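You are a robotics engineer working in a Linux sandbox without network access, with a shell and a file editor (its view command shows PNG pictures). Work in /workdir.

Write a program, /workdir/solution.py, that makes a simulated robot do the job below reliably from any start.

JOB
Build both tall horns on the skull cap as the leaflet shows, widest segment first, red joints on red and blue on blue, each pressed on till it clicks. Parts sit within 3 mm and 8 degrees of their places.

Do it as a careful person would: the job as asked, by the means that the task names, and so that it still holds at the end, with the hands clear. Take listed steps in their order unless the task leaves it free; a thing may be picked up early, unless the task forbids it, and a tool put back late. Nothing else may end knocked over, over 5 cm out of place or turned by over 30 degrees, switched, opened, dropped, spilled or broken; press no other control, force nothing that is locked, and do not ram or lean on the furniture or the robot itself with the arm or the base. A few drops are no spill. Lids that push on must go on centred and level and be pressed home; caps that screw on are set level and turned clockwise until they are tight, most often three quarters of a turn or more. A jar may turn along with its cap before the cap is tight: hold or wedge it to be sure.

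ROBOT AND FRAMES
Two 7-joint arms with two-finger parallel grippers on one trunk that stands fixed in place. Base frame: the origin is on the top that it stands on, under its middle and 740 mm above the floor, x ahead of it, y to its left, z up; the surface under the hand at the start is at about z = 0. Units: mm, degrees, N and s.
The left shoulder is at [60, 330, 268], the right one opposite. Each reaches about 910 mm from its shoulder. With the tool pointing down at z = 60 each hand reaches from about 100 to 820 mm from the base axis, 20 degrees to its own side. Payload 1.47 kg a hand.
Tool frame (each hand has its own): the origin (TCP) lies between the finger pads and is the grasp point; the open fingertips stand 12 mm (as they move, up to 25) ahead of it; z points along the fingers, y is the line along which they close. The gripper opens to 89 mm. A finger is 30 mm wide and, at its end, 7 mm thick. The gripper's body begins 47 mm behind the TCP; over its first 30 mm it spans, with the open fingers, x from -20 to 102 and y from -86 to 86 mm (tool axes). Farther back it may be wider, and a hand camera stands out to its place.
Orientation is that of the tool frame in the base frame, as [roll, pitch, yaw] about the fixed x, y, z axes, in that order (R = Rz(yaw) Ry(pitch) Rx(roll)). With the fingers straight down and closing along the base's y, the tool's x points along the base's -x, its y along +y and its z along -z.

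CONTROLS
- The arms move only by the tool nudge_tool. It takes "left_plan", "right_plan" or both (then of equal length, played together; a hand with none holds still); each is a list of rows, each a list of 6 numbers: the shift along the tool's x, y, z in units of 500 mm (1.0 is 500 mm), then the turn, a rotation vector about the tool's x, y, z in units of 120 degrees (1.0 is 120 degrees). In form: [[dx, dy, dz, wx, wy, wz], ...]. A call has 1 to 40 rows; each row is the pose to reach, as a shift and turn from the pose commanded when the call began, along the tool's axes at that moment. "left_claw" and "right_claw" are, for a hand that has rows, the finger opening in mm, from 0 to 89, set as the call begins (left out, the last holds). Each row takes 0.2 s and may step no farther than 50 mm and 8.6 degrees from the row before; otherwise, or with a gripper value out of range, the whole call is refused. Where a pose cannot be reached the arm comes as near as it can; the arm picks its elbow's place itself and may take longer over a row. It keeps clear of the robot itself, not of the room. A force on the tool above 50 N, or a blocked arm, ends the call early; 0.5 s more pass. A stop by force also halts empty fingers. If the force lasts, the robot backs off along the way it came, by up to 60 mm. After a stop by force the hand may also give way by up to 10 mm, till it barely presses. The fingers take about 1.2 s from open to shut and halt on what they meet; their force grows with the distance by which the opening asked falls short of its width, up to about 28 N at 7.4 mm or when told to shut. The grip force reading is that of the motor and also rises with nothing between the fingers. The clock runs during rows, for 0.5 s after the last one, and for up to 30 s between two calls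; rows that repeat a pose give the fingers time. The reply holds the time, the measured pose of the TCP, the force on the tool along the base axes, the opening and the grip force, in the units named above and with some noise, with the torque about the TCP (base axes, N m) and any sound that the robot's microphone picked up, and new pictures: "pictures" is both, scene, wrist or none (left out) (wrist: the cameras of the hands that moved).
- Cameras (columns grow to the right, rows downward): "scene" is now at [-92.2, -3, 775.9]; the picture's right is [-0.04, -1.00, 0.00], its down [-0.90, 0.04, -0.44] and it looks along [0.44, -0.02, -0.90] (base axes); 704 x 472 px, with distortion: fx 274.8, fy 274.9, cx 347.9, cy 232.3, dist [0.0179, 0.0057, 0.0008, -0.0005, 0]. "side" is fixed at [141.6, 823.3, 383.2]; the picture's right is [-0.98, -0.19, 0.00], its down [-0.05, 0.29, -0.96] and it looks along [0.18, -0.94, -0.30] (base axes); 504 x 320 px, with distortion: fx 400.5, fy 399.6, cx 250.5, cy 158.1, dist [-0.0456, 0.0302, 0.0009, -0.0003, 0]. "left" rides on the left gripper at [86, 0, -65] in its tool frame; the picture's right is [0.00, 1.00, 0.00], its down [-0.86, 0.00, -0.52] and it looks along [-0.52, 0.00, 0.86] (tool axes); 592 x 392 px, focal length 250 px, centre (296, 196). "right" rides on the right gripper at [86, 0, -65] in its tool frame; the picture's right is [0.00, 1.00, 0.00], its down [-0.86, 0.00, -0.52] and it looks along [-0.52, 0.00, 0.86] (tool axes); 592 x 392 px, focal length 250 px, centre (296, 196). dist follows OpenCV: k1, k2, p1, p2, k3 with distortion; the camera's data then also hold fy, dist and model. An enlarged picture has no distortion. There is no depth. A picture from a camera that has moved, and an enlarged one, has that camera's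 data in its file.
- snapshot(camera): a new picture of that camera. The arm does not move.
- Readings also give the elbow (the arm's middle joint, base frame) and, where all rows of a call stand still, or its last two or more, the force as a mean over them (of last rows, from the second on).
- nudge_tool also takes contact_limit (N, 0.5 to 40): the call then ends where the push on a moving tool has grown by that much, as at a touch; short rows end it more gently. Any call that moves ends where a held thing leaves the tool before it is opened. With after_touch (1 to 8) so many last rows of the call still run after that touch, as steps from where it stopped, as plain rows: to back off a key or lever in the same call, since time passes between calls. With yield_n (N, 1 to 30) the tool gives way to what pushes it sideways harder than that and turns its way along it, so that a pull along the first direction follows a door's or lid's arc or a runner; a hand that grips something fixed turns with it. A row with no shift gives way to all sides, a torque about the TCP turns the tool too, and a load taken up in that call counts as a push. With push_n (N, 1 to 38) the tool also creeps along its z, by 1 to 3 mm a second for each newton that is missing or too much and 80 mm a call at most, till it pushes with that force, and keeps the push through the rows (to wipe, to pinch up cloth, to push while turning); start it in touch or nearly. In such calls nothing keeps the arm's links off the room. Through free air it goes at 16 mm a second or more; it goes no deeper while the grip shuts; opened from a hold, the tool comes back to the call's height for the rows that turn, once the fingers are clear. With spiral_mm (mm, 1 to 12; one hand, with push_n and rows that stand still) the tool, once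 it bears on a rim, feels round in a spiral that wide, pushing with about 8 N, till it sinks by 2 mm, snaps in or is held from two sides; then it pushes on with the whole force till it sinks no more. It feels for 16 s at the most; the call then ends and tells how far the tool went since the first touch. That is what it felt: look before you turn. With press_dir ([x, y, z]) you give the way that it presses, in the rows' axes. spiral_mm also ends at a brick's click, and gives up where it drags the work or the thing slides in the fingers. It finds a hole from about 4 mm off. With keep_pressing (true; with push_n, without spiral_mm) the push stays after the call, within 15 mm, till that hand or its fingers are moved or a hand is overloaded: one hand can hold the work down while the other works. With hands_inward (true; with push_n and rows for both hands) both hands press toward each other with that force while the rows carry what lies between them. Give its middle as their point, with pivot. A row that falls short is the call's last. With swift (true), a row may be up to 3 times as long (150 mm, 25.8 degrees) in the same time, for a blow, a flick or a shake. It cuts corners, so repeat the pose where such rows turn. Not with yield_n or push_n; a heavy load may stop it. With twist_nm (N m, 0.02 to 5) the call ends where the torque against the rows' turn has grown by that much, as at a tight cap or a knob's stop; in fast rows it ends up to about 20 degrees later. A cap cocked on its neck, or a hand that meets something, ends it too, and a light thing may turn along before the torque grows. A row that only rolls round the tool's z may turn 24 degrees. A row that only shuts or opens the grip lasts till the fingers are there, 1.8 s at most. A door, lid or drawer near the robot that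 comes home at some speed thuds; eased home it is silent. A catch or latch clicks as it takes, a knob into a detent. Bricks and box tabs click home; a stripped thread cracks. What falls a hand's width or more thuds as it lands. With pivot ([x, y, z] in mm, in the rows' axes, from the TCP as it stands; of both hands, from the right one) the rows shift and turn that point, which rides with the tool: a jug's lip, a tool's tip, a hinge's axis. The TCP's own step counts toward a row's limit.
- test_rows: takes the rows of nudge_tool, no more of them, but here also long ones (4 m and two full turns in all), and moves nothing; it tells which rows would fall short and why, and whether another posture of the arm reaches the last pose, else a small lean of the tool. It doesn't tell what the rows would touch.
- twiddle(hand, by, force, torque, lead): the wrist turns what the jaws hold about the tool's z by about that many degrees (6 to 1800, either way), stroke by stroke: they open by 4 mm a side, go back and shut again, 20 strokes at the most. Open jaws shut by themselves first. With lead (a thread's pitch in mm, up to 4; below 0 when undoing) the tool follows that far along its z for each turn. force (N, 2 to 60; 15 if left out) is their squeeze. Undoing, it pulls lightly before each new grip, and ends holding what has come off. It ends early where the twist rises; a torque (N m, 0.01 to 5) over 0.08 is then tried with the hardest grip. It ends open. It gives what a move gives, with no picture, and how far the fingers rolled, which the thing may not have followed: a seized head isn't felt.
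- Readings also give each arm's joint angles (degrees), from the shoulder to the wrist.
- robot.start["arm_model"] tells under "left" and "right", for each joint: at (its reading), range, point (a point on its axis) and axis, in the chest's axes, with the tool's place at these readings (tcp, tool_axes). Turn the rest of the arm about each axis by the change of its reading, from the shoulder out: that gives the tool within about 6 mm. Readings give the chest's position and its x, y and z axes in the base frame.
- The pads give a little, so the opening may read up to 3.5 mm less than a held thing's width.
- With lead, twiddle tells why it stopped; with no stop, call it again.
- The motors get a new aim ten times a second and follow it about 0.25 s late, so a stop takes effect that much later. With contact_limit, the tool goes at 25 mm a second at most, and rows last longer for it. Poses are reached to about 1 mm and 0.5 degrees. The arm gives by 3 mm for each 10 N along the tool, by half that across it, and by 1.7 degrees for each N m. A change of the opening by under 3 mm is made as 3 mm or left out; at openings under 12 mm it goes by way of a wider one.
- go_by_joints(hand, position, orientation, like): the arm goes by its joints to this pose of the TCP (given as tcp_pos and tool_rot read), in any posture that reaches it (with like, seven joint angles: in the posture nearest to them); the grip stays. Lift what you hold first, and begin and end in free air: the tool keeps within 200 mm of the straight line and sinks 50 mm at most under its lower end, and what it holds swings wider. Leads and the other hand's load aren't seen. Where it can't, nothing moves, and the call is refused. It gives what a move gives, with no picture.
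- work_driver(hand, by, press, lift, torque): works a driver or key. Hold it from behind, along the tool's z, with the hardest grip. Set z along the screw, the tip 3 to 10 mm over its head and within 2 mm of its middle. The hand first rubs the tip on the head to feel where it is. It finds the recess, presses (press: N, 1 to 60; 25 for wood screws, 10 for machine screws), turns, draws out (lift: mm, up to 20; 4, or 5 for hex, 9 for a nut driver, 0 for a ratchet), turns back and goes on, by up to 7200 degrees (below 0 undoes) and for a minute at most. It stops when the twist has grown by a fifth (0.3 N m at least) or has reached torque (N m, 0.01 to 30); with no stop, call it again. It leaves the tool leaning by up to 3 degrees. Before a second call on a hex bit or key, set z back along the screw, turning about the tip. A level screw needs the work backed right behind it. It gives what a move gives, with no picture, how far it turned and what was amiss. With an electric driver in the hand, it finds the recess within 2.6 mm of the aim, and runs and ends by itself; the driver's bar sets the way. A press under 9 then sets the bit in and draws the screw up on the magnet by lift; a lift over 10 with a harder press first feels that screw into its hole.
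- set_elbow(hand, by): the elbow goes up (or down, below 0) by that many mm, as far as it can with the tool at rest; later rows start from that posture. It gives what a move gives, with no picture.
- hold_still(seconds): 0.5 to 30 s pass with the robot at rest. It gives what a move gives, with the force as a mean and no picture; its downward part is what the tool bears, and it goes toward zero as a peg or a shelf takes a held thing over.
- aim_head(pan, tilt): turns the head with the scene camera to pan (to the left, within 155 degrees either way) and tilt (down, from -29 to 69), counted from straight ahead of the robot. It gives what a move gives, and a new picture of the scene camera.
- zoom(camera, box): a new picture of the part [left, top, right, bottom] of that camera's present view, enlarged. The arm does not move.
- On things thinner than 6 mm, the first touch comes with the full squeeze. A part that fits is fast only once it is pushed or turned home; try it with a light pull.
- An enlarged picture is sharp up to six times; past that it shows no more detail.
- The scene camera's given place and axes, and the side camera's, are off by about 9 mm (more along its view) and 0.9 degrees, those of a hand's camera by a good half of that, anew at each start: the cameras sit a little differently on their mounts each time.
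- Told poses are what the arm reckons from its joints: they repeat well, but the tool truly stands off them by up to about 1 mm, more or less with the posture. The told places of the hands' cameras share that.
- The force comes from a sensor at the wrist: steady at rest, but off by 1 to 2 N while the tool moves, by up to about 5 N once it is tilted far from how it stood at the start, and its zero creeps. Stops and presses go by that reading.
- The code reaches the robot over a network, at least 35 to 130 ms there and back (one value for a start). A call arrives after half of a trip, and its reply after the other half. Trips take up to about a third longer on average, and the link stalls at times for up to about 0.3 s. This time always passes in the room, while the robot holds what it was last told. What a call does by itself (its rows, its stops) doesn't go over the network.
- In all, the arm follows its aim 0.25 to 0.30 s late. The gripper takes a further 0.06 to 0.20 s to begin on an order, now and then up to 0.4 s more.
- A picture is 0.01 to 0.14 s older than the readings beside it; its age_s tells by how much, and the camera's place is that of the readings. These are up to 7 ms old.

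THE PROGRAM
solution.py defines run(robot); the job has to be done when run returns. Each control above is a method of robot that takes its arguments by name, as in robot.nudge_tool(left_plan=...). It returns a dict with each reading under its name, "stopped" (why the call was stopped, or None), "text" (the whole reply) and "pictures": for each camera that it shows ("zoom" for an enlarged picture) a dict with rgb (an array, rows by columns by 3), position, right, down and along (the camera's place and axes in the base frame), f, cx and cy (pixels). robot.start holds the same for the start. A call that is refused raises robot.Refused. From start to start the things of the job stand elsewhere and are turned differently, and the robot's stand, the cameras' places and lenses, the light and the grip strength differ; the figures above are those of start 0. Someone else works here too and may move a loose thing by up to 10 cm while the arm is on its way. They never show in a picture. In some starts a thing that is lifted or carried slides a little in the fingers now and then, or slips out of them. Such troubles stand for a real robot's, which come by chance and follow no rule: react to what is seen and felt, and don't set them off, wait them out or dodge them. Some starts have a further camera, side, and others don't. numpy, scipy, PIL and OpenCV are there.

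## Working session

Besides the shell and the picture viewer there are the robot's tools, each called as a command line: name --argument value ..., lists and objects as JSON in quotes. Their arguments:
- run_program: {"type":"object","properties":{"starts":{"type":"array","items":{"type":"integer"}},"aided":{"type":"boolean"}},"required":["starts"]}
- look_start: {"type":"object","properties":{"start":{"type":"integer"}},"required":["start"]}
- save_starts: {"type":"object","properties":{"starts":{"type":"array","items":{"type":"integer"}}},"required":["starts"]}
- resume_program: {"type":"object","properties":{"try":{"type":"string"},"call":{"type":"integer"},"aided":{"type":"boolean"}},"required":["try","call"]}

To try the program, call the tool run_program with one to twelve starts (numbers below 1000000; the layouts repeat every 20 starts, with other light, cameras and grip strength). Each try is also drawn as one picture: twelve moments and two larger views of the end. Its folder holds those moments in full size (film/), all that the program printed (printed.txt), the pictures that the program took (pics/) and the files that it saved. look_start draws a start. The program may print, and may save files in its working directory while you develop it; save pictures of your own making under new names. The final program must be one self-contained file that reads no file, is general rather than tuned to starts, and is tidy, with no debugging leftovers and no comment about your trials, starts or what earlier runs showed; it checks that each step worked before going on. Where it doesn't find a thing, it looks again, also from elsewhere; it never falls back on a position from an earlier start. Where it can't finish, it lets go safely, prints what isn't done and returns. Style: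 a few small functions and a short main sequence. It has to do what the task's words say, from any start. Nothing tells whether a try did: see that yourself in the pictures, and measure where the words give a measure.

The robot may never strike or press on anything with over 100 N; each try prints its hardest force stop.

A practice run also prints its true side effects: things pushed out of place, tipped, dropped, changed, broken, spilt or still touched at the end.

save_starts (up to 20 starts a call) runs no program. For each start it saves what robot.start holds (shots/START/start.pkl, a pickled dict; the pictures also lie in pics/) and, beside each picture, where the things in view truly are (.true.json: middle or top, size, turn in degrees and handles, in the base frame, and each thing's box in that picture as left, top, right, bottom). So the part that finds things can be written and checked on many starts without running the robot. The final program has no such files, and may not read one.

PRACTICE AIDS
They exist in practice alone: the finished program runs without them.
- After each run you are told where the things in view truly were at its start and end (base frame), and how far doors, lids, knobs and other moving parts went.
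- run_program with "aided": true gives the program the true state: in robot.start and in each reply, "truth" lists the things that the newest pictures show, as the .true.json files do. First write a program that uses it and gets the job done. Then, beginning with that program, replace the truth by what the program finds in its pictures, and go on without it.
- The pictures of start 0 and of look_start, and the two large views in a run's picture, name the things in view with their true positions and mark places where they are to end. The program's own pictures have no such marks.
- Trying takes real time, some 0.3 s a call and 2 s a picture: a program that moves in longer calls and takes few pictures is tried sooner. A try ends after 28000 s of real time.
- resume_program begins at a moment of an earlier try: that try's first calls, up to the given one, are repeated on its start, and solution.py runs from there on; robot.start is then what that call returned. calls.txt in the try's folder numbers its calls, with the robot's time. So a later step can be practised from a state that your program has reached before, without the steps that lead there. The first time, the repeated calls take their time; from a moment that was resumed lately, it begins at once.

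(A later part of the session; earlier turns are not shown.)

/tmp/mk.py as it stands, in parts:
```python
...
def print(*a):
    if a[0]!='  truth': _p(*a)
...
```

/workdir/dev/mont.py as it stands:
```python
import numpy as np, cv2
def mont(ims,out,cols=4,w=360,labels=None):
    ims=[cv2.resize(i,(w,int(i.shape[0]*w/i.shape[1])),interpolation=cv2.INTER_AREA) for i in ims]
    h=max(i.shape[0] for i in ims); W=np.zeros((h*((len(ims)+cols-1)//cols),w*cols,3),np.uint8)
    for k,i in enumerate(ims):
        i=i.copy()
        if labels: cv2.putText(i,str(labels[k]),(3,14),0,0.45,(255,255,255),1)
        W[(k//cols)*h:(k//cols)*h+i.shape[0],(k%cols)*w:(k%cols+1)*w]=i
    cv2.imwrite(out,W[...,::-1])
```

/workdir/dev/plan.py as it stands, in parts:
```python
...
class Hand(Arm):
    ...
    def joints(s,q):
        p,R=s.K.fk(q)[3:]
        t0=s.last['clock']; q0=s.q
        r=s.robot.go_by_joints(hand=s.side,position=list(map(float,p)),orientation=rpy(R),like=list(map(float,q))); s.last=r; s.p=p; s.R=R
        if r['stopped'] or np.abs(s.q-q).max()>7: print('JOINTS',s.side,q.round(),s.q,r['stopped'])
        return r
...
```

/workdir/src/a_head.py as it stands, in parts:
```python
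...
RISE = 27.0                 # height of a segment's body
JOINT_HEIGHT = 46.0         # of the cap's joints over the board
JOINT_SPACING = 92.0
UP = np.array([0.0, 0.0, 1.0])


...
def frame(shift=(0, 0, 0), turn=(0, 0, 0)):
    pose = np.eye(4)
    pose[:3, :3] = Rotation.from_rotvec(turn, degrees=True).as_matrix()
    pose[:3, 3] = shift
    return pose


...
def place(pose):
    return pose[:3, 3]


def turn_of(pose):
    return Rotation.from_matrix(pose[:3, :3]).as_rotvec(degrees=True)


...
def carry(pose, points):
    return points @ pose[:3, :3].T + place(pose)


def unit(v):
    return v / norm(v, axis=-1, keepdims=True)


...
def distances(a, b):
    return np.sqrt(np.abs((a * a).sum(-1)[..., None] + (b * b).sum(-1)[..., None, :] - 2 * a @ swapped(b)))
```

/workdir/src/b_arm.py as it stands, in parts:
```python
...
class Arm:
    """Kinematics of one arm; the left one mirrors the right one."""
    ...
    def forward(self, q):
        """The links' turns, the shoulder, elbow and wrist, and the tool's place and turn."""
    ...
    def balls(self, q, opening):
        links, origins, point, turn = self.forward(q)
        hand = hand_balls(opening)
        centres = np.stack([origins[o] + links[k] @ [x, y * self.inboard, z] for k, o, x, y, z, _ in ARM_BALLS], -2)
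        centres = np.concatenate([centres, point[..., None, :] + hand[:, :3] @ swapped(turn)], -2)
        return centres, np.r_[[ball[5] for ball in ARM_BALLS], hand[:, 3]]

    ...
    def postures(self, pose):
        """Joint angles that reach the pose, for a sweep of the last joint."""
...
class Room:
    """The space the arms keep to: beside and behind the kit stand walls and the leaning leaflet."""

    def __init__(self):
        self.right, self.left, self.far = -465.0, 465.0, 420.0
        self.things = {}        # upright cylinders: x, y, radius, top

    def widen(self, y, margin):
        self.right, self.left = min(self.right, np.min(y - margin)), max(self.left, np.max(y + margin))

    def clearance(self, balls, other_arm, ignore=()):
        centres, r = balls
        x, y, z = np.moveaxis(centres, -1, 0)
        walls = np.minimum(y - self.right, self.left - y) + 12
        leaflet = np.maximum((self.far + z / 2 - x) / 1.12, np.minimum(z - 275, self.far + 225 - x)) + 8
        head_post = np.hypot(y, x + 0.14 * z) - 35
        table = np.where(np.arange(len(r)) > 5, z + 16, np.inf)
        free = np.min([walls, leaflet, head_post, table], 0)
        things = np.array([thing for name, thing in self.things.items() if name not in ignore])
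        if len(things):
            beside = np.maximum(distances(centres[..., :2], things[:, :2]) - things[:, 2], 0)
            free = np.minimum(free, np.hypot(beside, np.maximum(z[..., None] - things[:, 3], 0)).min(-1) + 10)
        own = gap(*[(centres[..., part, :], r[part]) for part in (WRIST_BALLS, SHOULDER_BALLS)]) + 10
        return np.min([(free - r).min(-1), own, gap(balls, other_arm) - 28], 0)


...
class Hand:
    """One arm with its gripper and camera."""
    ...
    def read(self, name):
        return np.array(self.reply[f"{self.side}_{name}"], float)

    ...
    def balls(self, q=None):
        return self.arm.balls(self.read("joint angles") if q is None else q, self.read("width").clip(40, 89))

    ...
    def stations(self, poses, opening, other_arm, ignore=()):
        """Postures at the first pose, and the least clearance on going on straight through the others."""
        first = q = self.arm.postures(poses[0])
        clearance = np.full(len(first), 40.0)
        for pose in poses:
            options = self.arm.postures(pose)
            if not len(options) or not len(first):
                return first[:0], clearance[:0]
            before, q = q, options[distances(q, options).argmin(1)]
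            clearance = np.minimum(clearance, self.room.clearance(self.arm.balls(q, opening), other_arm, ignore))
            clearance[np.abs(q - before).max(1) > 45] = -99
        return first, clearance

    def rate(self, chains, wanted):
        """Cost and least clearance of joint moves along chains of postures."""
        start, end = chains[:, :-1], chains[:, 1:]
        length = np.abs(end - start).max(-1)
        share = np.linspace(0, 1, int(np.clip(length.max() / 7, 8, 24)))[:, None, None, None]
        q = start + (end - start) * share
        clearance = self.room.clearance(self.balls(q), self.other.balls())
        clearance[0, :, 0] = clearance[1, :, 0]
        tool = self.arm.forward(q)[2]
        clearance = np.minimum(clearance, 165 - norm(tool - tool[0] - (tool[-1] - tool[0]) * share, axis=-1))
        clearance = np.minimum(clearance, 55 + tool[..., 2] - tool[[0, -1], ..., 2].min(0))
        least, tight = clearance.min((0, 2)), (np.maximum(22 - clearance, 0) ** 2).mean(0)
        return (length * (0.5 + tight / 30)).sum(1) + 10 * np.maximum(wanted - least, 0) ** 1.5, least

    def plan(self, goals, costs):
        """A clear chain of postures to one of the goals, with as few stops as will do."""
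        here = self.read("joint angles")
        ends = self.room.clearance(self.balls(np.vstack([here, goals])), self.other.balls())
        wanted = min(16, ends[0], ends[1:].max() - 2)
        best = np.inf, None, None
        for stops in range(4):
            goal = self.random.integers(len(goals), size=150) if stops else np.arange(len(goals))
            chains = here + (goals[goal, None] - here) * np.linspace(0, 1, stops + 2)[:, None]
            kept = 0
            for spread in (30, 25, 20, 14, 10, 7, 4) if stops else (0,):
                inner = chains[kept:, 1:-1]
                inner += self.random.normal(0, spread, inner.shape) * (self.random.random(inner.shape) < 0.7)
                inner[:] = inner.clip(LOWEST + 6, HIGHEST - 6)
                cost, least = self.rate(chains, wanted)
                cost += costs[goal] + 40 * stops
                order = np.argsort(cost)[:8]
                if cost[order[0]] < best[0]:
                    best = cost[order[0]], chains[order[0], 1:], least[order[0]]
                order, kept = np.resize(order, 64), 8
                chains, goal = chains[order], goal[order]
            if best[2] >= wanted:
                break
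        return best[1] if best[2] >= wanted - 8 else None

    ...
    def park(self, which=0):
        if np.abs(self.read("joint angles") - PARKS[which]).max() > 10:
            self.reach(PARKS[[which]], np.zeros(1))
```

```bash
cd /workdir && python3 - <<'E'
s=open('src/b_arm.py').read()
s=s.replace('''        self.things = {}        # upright cylinders: x, y, radius, top
''','''        self.things = {"unseen": (520, 0, 380, 150), "unseen left": (330, 420, 200, 150), "unseen right": (330, -420, 200, 150)}
''')
s=s.replace('''    """The space the arms keep to: beside and behind the kit stand walls and the leaning leaflet."""
''','''    """The space the arms keep to: between the walls, before the leaning leaflet and off the things,
    which are upright cylinders (x, y, radius, top)."""
''')
s=s.replace("def clearance(self, balls, other_arm, ignore=()):","def clearance(self, balls, other_arm, ignore=(), slack=-10):")
s=s.replace("np.maximum(z[..., None] - things[:, 3], 0)).min(-1) + 10)","np.maximum(z[..., None] - things[:, 3], 0)).min(-1) + slack)")
s=s.replace("self.room.clearance(self.arm.balls(q, opening), other_arm, ignore))","self.room.clearance(self.arm.balls(q, opening), other_arm, ignore, 10))")
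s=s.replace('''        length = np.abs(end - start).max(-1)
        share = np.linspace(0, 1, int(np.clip(length.max() / 7, 8, 24)))[:, None, None, None]''','''        length = norm((end - start) * [1, 1, 1, 1, 0.7, 0.7, 0.4], axis=-1)
        share = np.linspace(0, 1, int(np.clip(length.max() / 6, 8, 24)))[:, None, None, None]''')
open('src/b_arm.py','w').write(s)
E
cat > dev/mock2.py <<'E'
import pickle, json, time
class Mock:
    class Refused(Exception): pass
    def __init__(s,i):
        s.start=pickle.load(open(f'shots/{i}/start.pkl','rb')); s.K={k:Arm(k) for k in ('left','right')}
        s.q={k:np.array(s.start[k+'_joint angles']) for k in s.K}; s.log=[]; s.w={k:89 for k in s.K}
    def reply(s):
        r=dict(stopped=None,text='',clock=0,truth=[])
        for k in s.K:
            p,R=s.K[k].forward(s.q[k])[2:]
            r.update({k+'_tcp_pos':list(p),k+'_tool_rot':Rotation.from_matrix(R).as_euler('xyz',degrees=True),k+'_joint angles':list(s.q[k]),k+'_wrist_force':[0,0,0],k+'_moment':0,k+'_width':s.w[k],k+'_grasp_force':0})
        return r
    def go_by_joints(s,hand,position,orientation,like): s.q[hand]=np.array(like); s.log.append((hand[0],np.round(like).astype(int).tolist(),np.round(position).astype(int).tolist())); return s.reply()
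    def nudge_tool(s,**a):
        for k in s.K:
            if k+'_claw' in a: s.w[k]=a[k+'_claw']
            if k+'_plan' in a:
                p,R=s.K[k].forward(s.q[k])[2:]; P=np.eye(4); P[:3,:3]=R; P[:3,3]=p
                for row in a[k+'_plan']:
                    row=np.array(row); N=s.K[k].postures(P@frame(row[:3]*500,row[3:]*120))
                    s.q[k]=N[distances(s.q[k][None],N).argmin()]
        return s.reply()
E
cat > /tmp/mk2.py <<'E'
for f in ('src/a_head','src/b_arm','dev/mock2'): exec(open(f+'.py').read())
for i in range(20):
    m=Mock(i); room=Room(); R,L=Hand(m,'right',room),Hand(m,'left',room); L.other,R.other=R,L
    t=time.time(); c=[h.room.clearance(h.balls(),h.other.balls()).round() for h in (R,L)]
    q=[h.read('joint angles').round().astype(int).tolist() for h in (R,L)]
    try: R.park(); L.park()
    except Trouble as e: print(e)
    print(i,round(time.time()-t,1),round(room.right),round(room.left),c,q if i<3 else '',[l for l in m.log if l[1][3]!=110])
E
python3 /tmp/mk2.py
```

```text
0 0.5 -465 509 [np.float64(15.0), np.float64(-13.0)] [[42, -8, -12, 117, -2, 70, -150], [62, -29, -24, 119, -11, 87, -138]] [('r', [17, -19, 6, 105, 4, 91, -138], [403, -171, 414])]
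1 0.4 -465 501 [np.float64(-0.0), np.float64(-13.0)] [[53, -17, -14, 112, -4, 85, -140], [52, -29, -17, 121, -8, 86, -142]] [('r', [31, -1, 2, 111, 2, 89, -139], [378, -113, 257])]
2 1.0 -465 527 [np.float64(-7.0), np.float64(-13.0)] [[47, -20, -11, 125, -4, 74, -142], [97, -29, -64, 116, -27, 79, -138]] [('r', [33, 6, 15, 111, -5, 104, -116], [292, -104, 236]), ('l', [103, -12, -56, 116, -24, 82, -126], [403, 104, 272])]
3 0.4 -465 518 [np.float64(-10.0), np.float64(-13.0)]  [('r', [31, 10, 8, 107, 3, 85, -153], [380, -56, 202])]
4 0.0 -465 536 [np.float64(-10.0), np.float64(-13.0)]  []
5 0.5 -465 490 [np.float64(-5.0), np.float64(-13.0)]  [('r', [28, -6, 5, 125, -2, 88, -136], [329, -168, 210])]
6 0.9 -465 474 [np.float64(-11.0), np.float64(-13.0)]  [('r', [29, -4, 6, 122, 5, 84, -158], [332, -112, 213]), ('l', [57, 3, -10, 112, -1, 81, -143], [346, 29, 224])]
7 0.0 -465 465 [np.float64(15.0), np.float64(15.0)]  []
8 0.4 -510 499 [np.float64(-13.0), np.float64(-13.0)]  [('l', [54, -9, -12, 126, -5, 82, -133], [325, 119, 222])]
9 0.4 -465 491 [np.float64(15.0), np.float64(-13.0)]  []
10 0.5 -465 524 [np.float64(7.0), np.float64(-13.0)]  []
11 0.5 -465 520 [np.float64(-11.0), np.float64(-13.0)]  [('l', [77, -7, -40, 117, -16, 81, -127], [411, 140, 257])]
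12 0.8 -465 549 [np.float64(-6.0), np.float64(-13.0)]  [('r', [25, -8, 4, 117, -8, 83, -154], [414, -175, 273]), ('l', [99, -8, -47, 111, -25, 88, -129], [384, 76, 304])]
13 0.4 -465 513 [np.float64(-12.0), np.float64(-13.0)]  [('l', [81, -13, -38, 120, -14, 83, -139], [369, 120, 261])]
14 0.5 -465 529 [np.float64(1.0), np.float64(-13.0)]  [('r', [25, -5, 9, 113, -8, 89, -149], [396, -147, 281])]
15 0.4 -465 553 [np.float64(-11.0), np.float64(-13.0)]  [('r', [39, 10, 5, 104, 7, 73, -135], [392, 31, 226])]
16 0.7 -465 499 [np.float64(-11.0), np.float64(-13.0)]  [('r', [34, 2, 1, 115, -3, 83, -144], [388, -114, 218]), ('l', [66, -10, -23, 116, -10, 74, -138], [401, 62, 294])]
17 0.3 -465 559 [np.float64(-8.0), np.float64(-13.0)]  [('r', [33, 3, 9, 115, -4, 64, -109], [421, -26, 214])]
18 0.3 -465 481 [np.float64(-7.0), np.float64(-13.0)]  [('r', [24, -6, 2, 121, -2, 82, -150], [388, -179, 229])]
19 0.4 -465 554 [np.float64(-12.0), np.float64(-13.0)]  [('r', [37, -1, 6, 114, 8, 89, -149], [306, -49, 246])]
```

```bash
cd /workdir && python3 - <<'E'
s=open('src/b_arm.py').read()
s=s.replace('''    def rate(self, chains, wanted):
        """Cost and least clearance of joint moves along chains of postures."""''','''    def rate(self, chains, wanted):
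        """Cost and least clearance of joint moves along chains of postures; a tight start only has to be left."""''')
s=s.replace('''        clearance[0, :, 0] = clearance[1, :, 0]
''','''        covered = np.cumsum(length, 1) - length * (1 - share[..., 0])
        clearance += np.maximum(wanted - clearance[0, 0, 0] - 0.3 * covered, 0)
''')
s=s.replace('''        ends = self.room.clearance(self.balls(np.vstack([here, goals])), self.other.balls())
        wanted = min(16, ends[0], ends[1:].max() - 2)
''','''        wanted = np.clip(self.room.clearance(self.balls(goals), self.other.balls()).max() - 2, 4, 16)
''')
open('src/b_arm.py','w').write(s)
E
python3 /tmp/mk2.py
```

```text
0 0.7 -465 509 [np.float64(15.0), np.float64(-13.0)] [[42, -8, -12, 117, -2, 70, -150], [62, -29, -24, 119, -11, 87, -138]] [('r', [17, -19, 6, 105, 4, 91, -138], [403, -171, 414]), ('l', [57, -23, -14, 119, -9, 96, -125], [312, 149, 342])]
1 0.3 -465 501 [np.float64(-0.0), np.float64(-13.0)] [[53, -17, -14, 112, -4, 85, -140], [52, -29, -17, 121, -8, 86, -142]] [('r', [23, -4, -3, 108, 8, 91, -127], [417, -164, 296])]
2 0.7 -465 527 [np.float64(-7.0), np.float64(-13.0)] [[47, -20, -11, 125, -4, 74, -142], [97, -29, -64, 116, -27, 79, -138]] [('r', [25, -9, 4, 120, -4, 86, -131], [376, -173, 254]), ('l', [76, -14, -44, 111, -22, 84, -122], [458, 194, 327])]
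3 0.6 -465 518 [np.float64(-10.0), np.float64(-13.0)]  [('r', [23, -9, -2, 114, -4, 87, -123], [424, -211, 293]), ('l', [45, -22, -17, 117, -8, 89, -125], [384, 203, 345])]
4 0.0 -465 536 [np.float64(-10.0), np.float64(-13.0)]  []
5 0.3 -465 490 [np.float64(-5.0), np.float64(-13.0)]  [('r', [17, -10, 0, 118, 1, 90, -134], [392, -231, 274])]
6 0.6 -465 474 [np.float64(-11.0), np.float64(-13.0)]  [('r', [21, -11, -2, 115, 2, 84, -121], [424, -194, 302]), ('l', [42, -6, -6, 116, -5, 87, -135], [373, 131, 263])]
7 0.0 -465 465 [np.float64(15.0), np.float64(15.0)]  []
8 0.3 -510 499 [np.float64(-13.0), np.float64(-13.0)]  [('l', [54, -20, -23, 129, -7, 76, -128], [373, 166, 259])]
9 0.3 -465 491 [np.float64(15.0), np.float64(-13.0)]  []
10 0.6 -465 524 [np.float64(7.0), np.float64(-13.0)]  [('r', [24, -4, -2, 111, 7, 81, -117], [446, -146, 289]), ('l', [57, -23, -20, 119, -8, 88, -114], [360, 155, 340])]
11 0.6 -465 520 [np.float64(-11.0), np.float64(-13.0)]  [('r', [23, -20, 6, 121, -2, 87, -131], [363, -174, 318]), ('l', [62, -20, -30, 122, -15, 84, -124], [391, 188, 293])]
12 0.7 -465 549 [np.float64(-6.0), np.float64(-13.0)]  [('r', [16, -8, 0, 121, 1, 82, -127], [407, -223, 245]), ('l', [84, -25, -42, 121, -26, 81, -144], [409, 154, 309])]
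13 0.6 -465 513 [np.float64(-12.0), np.float64(-13.0)]  [('r', [23, -21, 6, 121, -2, 87, -132], [363, -175, 318]), ('l', [63, -19, -30, 121, -14, 85, -124], [392, 183, 295])]
14 0.4 -465 529 [np.float64(1.0), np.float64(-13.0)]  [('r', [21, -10, 3, 126, -10, 77, -151], [405, -216, 230])]
15 0.3 -465 553 [np.float64(-11.0), np.float64(-13.0)]  [('r', [16, -7, 2, 115, -4, 83, -102], [440, -224, 280])]
16 0.7 -465 499 [np.float64(-11.0), np.float64(-13.0)]  [('r', [21, -9, -2, 118, -1, 88, -125], [398, -220, 271]), ('l', [61, -17, -29, 120, -16, 83, -132], [409, 187, 297])]
17 0.4 -465 559 [np.float64(-8.0), np.float64(-13.0)]  [('r', [18, -7, -3, 120, -3, 85, -125], [408, -248, 246])]
18 0.8 -465 481 [np.float64(-7.0), np.float64(-13.0)]  [('r', [13, -9, -6, 119, 3, 84, -112], [422, -268, 262]), ('l', [46, -21, -7, 116, -3, 89, -136], [341, 119, 352])]
19 0.4 -465 554 [np.float64(-12.0), np.float64(-13.0)]  [('r', [24, -11, 2, 118, -1, 91, -128], [371, -184, 285])]
```

```bash
cd /workdir && cat > /tmp/m2.py <<'E'
import pickle,sys,glob
exec(open('dev/mont.py').read())
ims=[];lab=[]
for f in sorted(glob.glob('runs/020_*/data.pkl')):
    T,D=pickle.load(open(f,'rb'))
    sel=[z for z in D if z['what'][0]=='tile'][:1]+[z for z in D if z['what'][0]=='cap'][2:8:5]+[z for z in D if z['what'][0]=='part'][0::3]
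    ims+=[z['rgb'] for z in sel[:6]]; lab+=[(f[9:-9],z['what']) for z in sel[:6]]
mont(ims,'pics/m1.png',6,300,lab)
E
python3 /tmp/m2.py
```

```text
(no output)
```

View /workdir/pics/m1.png

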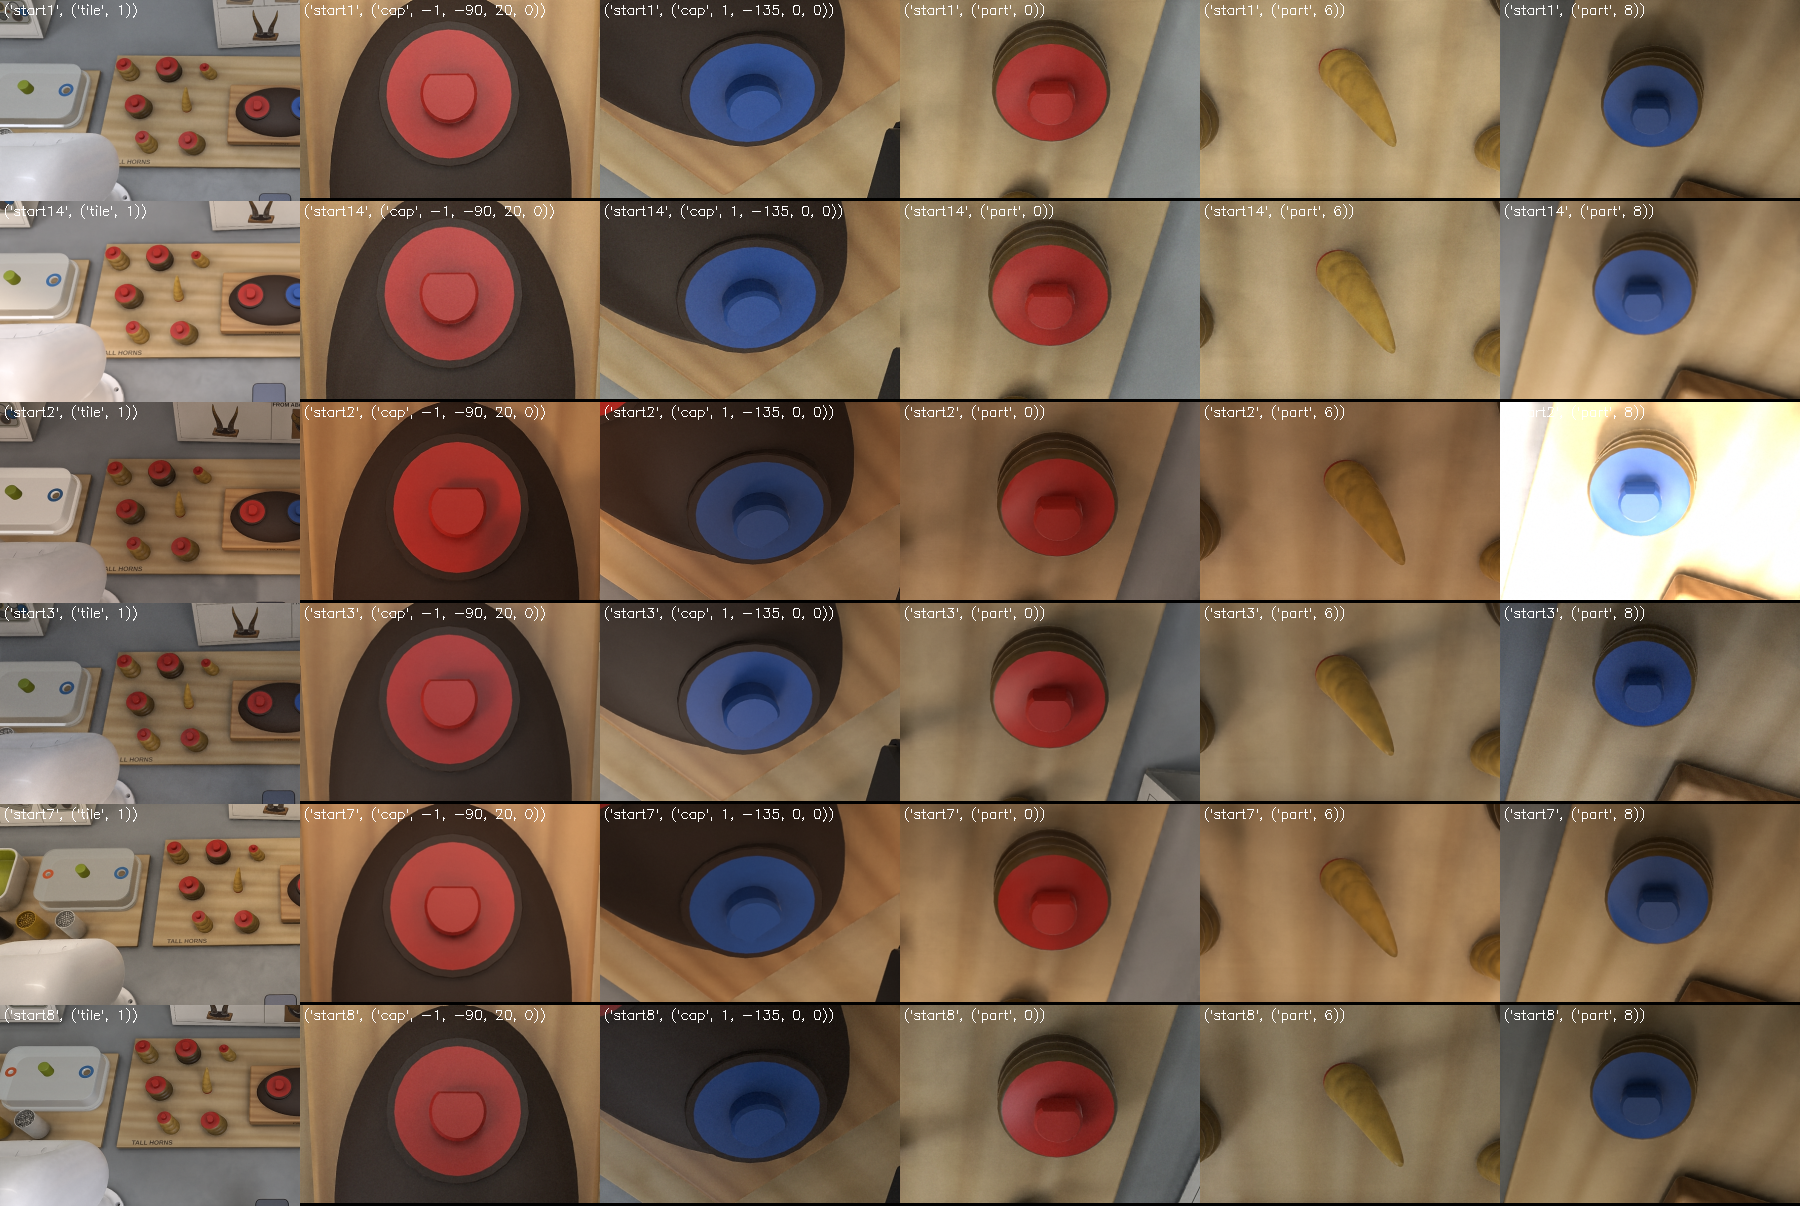

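```bash
cd /workdir && cat > src/c_vision.py <<'E'
# ---------------------------------------------------------------- the parts and their pictures

class Shape:
    """The slice of a horn between two levels, with the joint on top; without height, that joint alone.

    Its origin is the middle of its foot, and x points to the flat that keys its joints.
    """
    AROUND = carry(np.eye(4), np.array([(np.cos(a), np.sin(a), 0) for a in np.radians(np.arange(0, 360, 5))]))

    def __init__(self, colour, low, high):
        z = np.linspace(low * RISE, high * RISE, 60 * (high - low) + 1)
        t = z / (8 * RISE)
        spine = np.c_[58 * t - 7.38 * np.sin(2 * np.pi * t), colour * 46 * t * t, z]
        smooth = 1.25 + 23.8 * (1 - t) ** 0.7
        ribs = 0.084 * np.abs(np.sin(np.pi * z / 9)) ** 0.73 * np.interp(z, [162, 195], [1, 0])
        self.colour, self.level, self.pointed = colour, low, high == 8
        self.spine, self.radii = spine - spine[0], smooth * (1 + ribs)
        self.top, self.face, self.peg = self.spine[-1], min(smooth[-1], 24.1), 0.42 * smooth[-1]
        self.flat, self.peg_height = 0.61 * self.peg, 9 if high < 4 else 8
        self.anchor = self.spine[38] if self.pointed else self.top      # the middle of its patch of colour

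    def holds(self, points, peg=True):
        z, local = points[..., 2], points - self.top
        x, y, r = (np.interp(z, self.spine[:, 2], values) for values in (*self.spine.T[:2], self.radii))
        body = (z > 0.12) & (z < self.top[2] - 0.12) & (np.hypot(points[..., 0] - x, points[..., 1] - y) < r - 0.12)
        below_top = self.peg_height - local[..., 2]
        return body | (peg and not self.pointed) & (local[..., 2] > 0) & (below_top > 0.12) & (local[..., 0] < self.flat - 0.12) & (
            norm(local[..., :2], axis=-1) < self.peg - 0.12 - np.maximum(CHAMFER - below_top, 0))

    def outline(self, eye):
        """Points and tangents of the body's outline."""
        height = self.spine[:, 2]
        skin = self.spine[:, None] + self.radii[:, None, None] * self.AROUND
        slope = np.gradient(self.radii, height)[:, None] + np.gradient(self.spine, height, axis=0) @ self.AROUND.T
        normal = self.AROUND - slope[..., None] * UP
        facing = ((eye - skin) * normal).sum(-1)
        grid = np.dstack([skin, normal, facing])
        found = [np.c_[skin[0], np.cross(UP, self.AROUND)][facing[0] > 0]]
        for a, b in ((grid[:-1], grid[1:]), (grid[::2], np.roll(grid[::2], 1, 1))):
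            a, b = (side[a[..., 6] * b[..., 6] < 0] for side in (a, b))
            graze = a + (b - a) * a[:, 6:] / (a[:, 6:] - b[:, 6:])
            found.append(np.c_[graze[:, :3], np.cross(graze[:, 3:6], eye - graze[:, :3])])
        found = np.concatenate(found)
        return found[~self.hides(found[:, :3], unit(found[:, :3] - eye))]

    def rims(self):
        """Points and tangents of the joint's edges."""
        circle = np.c_[self.AROUND, np.cross(UP, self.AROUND)]
        found = [circle * np.repeat([self.face, 1], 3)]
        for radius, z in ((self.peg, 0), (self.peg, self.peg_height - CHAMFER), (self.peg - CHAMFER, self.peg_height)):
            arc = circle[::2] * np.repeat([radius, 1], 3) + [0, 0, z, 0, 0, 0]
            found.append(arc[arc[:, 0] < self.flat])
            if z in (0, self.peg_height):
                half = 0.85 * np.sqrt(max(radius ** 2 - self.flat ** 2, 0))
                found.append([(self.flat, y, z, 0, 1, 0) for y in np.linspace(-half, half, int(3 * half) + 1)])
        return np.concatenate(found) + np.r_[self.top, 0, 0, 0]

    def hides(self, points, directions):
        return self.holds(points[:, None] + directions[:, None] * np.arange(0.6, 50, 0.9)[:, None]).any(1)

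    def edges(self, eye):
        """The edge points seen from the eye, and for each the direction across its edge."""
        found = np.concatenate(([self.outline(eye)] if self.top[2] else []) + ([] if self.pointed else [self.rims()]))
        sight = unit(eye - found[:, :3])
        seen = ~self.hides(found[:, :3], sight)
        return found[seen, :3], unit(np.cross(found[:, 3:], sight))[seen]


class Picture:
    """An enlarged picture and the pose of its camera (x right, y down, z along the view)."""

    def __init__(self, data, camera=None):
        self.rgb = cv2.GaussianBlur(data["rgb"].astype(np.float32), (0, 0), 1.0)
        self.f, self.middle = data["f"], np.array([data["cx"], data["cy"]]) - 0.5
        self.camera = camera
        if camera is None:
            self.camera = np.eye(4)
            self.camera[:3] = np.transpose([data[key] for key in ("right", "down", "along", "position")])

    def project(self, points):
        local = carry(inv(self.camera), points)
        return local[..., :2] / local[..., 2:] * self.f + self.middle

    def on_level(self, pixels, z):
        rays = np.c_[(pixels - self.middle) / self.f, np.ones(len(pixels))] @ self.camera[:3, :3].T
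        return place(self.camera) + rays * (z - self.camera[2, 3]) / rays[:, 2:]

    def colours(self, points):
        u, v = np.moveaxis(self.project(points).astype(np.float32), -1, 0)
        return cv2.remap(self.rgb, u, v, cv2.INTER_LINEAR, borderMode=cv2.BORDER_REPLICATE)

    def edges_near(self, points, across, reach):
        """How far from each point, within reach, an edge lies, and how distinct it is (0 to 1)."""
        step = 0.6 * norm(points.mean(0) - place(self.camera)) / self.f
        count = int(max(reach / step, 3)) + 3
        offsets = step * np.arange(-count, count + 1)
        profile = self.colours(points[:, None] + across[:, None] * offsets[:, None])
        contrast = norm(profile[:, 4:] - profile[:, :-4], axis=2) / (profile[:, 2:-2].mean(2) + 25)
        inner, before, after = contrast[:, 1:-1], contrast[:, :-2], contrast[:, 2:]
        peaks = np.where((inner > before) & (inner >= after), inner, 0)
        at = np.arange(len(points)), (np.sqrt(peaks) * np.exp(-0.7 * np.linspace(-1, 1, 2 * count - 5) ** 2)).argmax(1)
        between = 0.5 * (after - before) / np.maximum(2 * inner - before - after, 1e-6)
        return offsets[3:-3][at[1]] + step * between[at].clip(-1, 1), peaks[at] ** 2 / (peaks[at] ** 2 + 0.06 ** 2)


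def fit(shape, guess, pictures, spread, reaches=(3, 2, 1.2, 0.7, 0.5)):
    """The pose that lays the shape's edges on those of the pictures, and how well they then match (0 to 1).

    The spread tells how far the guess may be off, along and about each of its axes.
    """
    pose, stiffness = guess, 1 / np.square(spread)
    for reach in reaches:
        rows = []
        for picture in pictures:
            points, across = shape.edges(carry(inv(pose), place(picture.camera)))
            found = picture.edges_near(carry(pose, points), across @ pose[:3, :3].T, reach)
            rows.append(np.c_[across, np.radians(np.cross(points, across)), np.transpose(found)])
        slopes, offsets, strength = np.split(np.concatenate(rows), [6, 7], 1)
        drift, step = inv(guess) @ pose, np.zeros((6, 1))
        pull = (stiffness * np.r_[place(drift), turn_of(drift)])[:, None]
        for width in (1, 0.5, 0.3, 0.3):
            weights = strength / (1 + ((offsets - slopes @ step) / (width * reach)) ** 2)
            step = np.linalg.solve(slopes.T @ (weights * slopes) + np.diag(stiffness), slopes.T @ (weights * offsets) - pull)
        pose = pose @ frame(*step.reshape(2, 3))
    return pose, weights.mean()
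E
python3 - <<'E'
s=open('/workdir/src/a_head.py').read()
s=s.replace("JOINT_SPACING = 92.0\n","JOINT_SPACING = 92.0\nCHAMFER = 1.25              # of a peg's top\n")
open('/workdir/src/a_head.py','w').write(s)
E
cat > dev/boot.py <<'E'
import pickle,glob,json,time,sys
for f in ('src/a_head','src/b_arm','src/c_vision','dev/mont'): exec(open('/workdir/'+f+'.py').read())
np.set_printoptions(suppress=True,precision=2,linewidth=190)
NOMINAL=frame((86, 0, -65), (0, -31.2, 0)) @ frame(turn=(0, 0, 90))
def overlay(pic,shape,pose,im=None):
    im=pic.rgb.clip(0,255).astype(np.uint8) if im is None else im
    P,_=shape.edges(carry(inv(pose),place(pic.camera)))
    for p in pic.project(carry(pose,P)): cv2.circle(im,(int(p[0]*8),int(p[1]*8)),9,(0,255,0),-1,cv2.LINE_AA,3)
    return im
E
cat > /tmp/c1.py <<'E'
exec(open('dev/boot.py').read())
# colour statistics
import itertools
def lg(rgb): return np.log(rgb+12)
ims=[]
for f in sorted(glob.glob('runs/020_*/data.pkl')):
    T,D=pickle.load(open(f,'rb'))
    for z in [D[1],D[2]]+[z for z in D if z['what'][0]=='part'][3:7:2]:
        p=Picture(z,z['camera']); L=lg(p.rgb)
        a=L[...,0]+0.5*L[...,2]-1.5*L[...,1]; b=L[...,2]-0.5*L[...,0]-0.5*L[...,1]; y=L[...,1]-L[...,2]
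        yy=y-cv2.medianBlur((y*100+100).clip(0,255).astype(np.uint8),101 if z['what'][0]=='tile' else 201)/100+1
        im=np.dstack([a/0.8,yy/0.5,b/0.8]).clip(0,1)*255
        ims.append(im.astype(np.uint8))
mont(ims,'pics/m1.png',4,420)
E
python3 /tmp/c1.py
```

```text
(no output)
```

View /workdir/pics/m1.png

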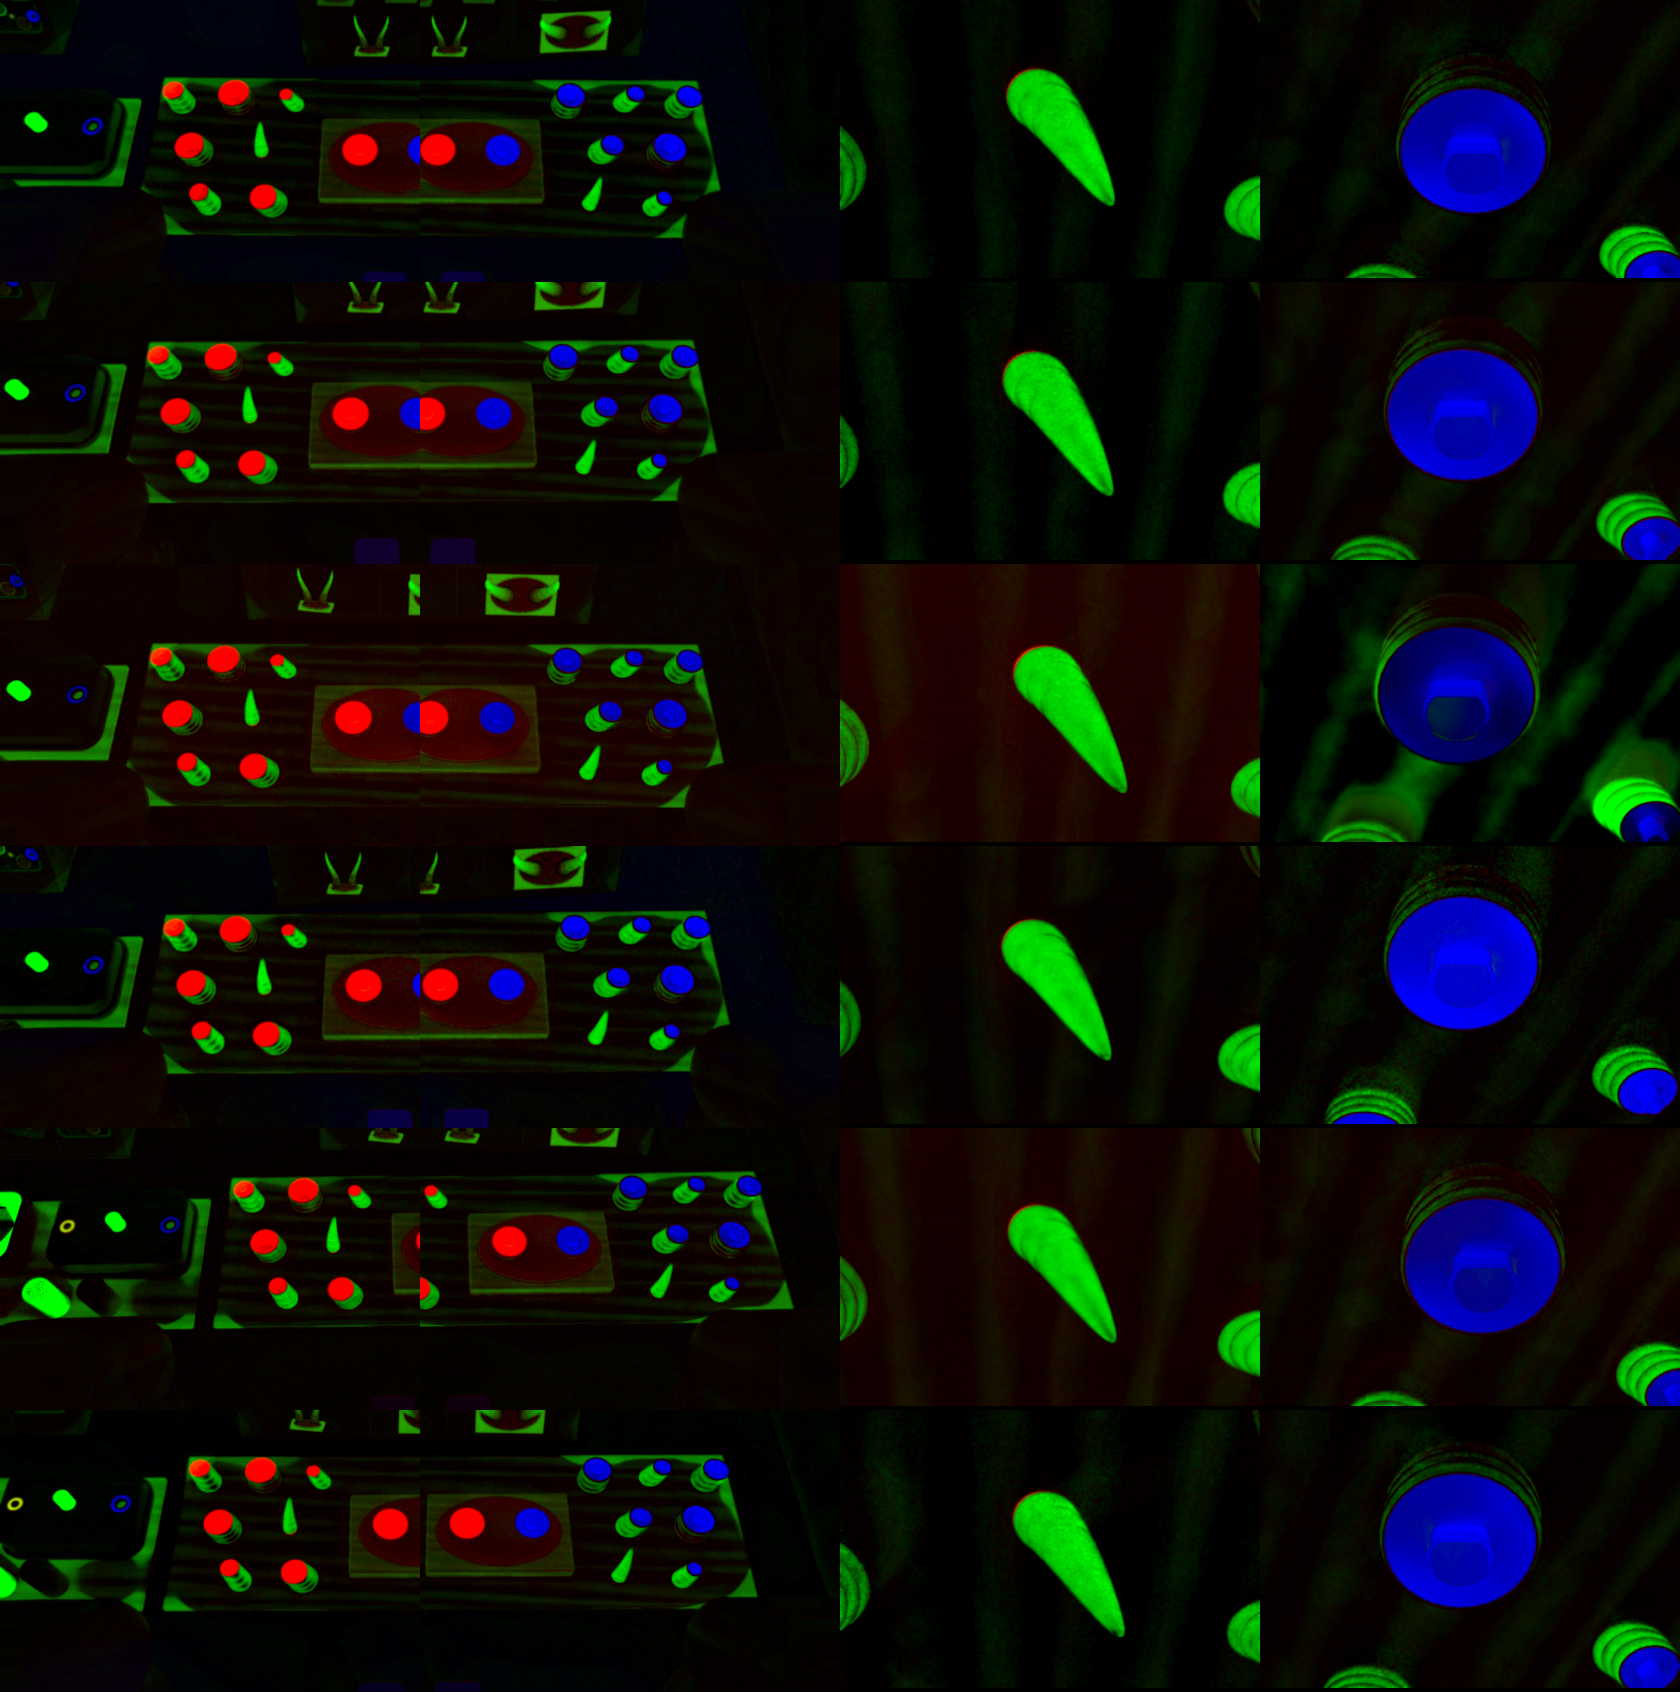

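```bash
cd /workdir && cat > /tmp/c2.py <<'E'
exec(open('dev/boot.py').read())
def tints(rgb):
    L=np.log(rgb+12); return L@np.array([[1,-1.5,.5],[-.5,-.5,1],[0,1,-1]]).T
for i in range(20):
    s=pickle.load(open(f'shots/{i}/start.pkl','rb')); out=[]
    for cam in ('scene','left','right'):
        z=s['pictures'][cam]; t=tints(cv2.GaussianBlur(z['rgb'].astype(np.float32),(0,0),0.7))
        T=json.load(open(f'shots/{i}/pics/000_{cam}.true.json'))['things']; R=[];B=[];Y=[];G=[]
        for th in T:
            if 'jointed' not in th['name']: continue
            l,u,r,b=np.round(th['box']).astype(int); c=t[max(u,0):b+1,max(l,0):r+1].reshape(-1,3)
            if len(c)<20: continue
            if 'tip' in th['name']: Y.append(np.percentile(c[:,2],90)); G.append(np.percentile(c,15,axis=0))
            elif th['size'][0]>48: (R if 'red' in th['name'] else B).append(np.percentile(c[:,0 if 'red' in th['name'] else 1],80))
        m=lambda v: round(float(np.median(v)),2) if len(v) else None
        out.append((m(R),m(B),m(Y),np.median(G,0) if G else None))
    print(i,*out)
E
python3 /tmp/c2.py | sed 's/array//g'
```

```text
Traceback (most recent call last):
  File "/tmp/c2.py", line 11, in <module>
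    l,u,r,b=np.round(th['box']).astype(int); c=t[max(u,0):b+1,max(l,0):r+1].reshape(-1,3)
                     ~~^^^^^^^
KeyError: 'box'
```

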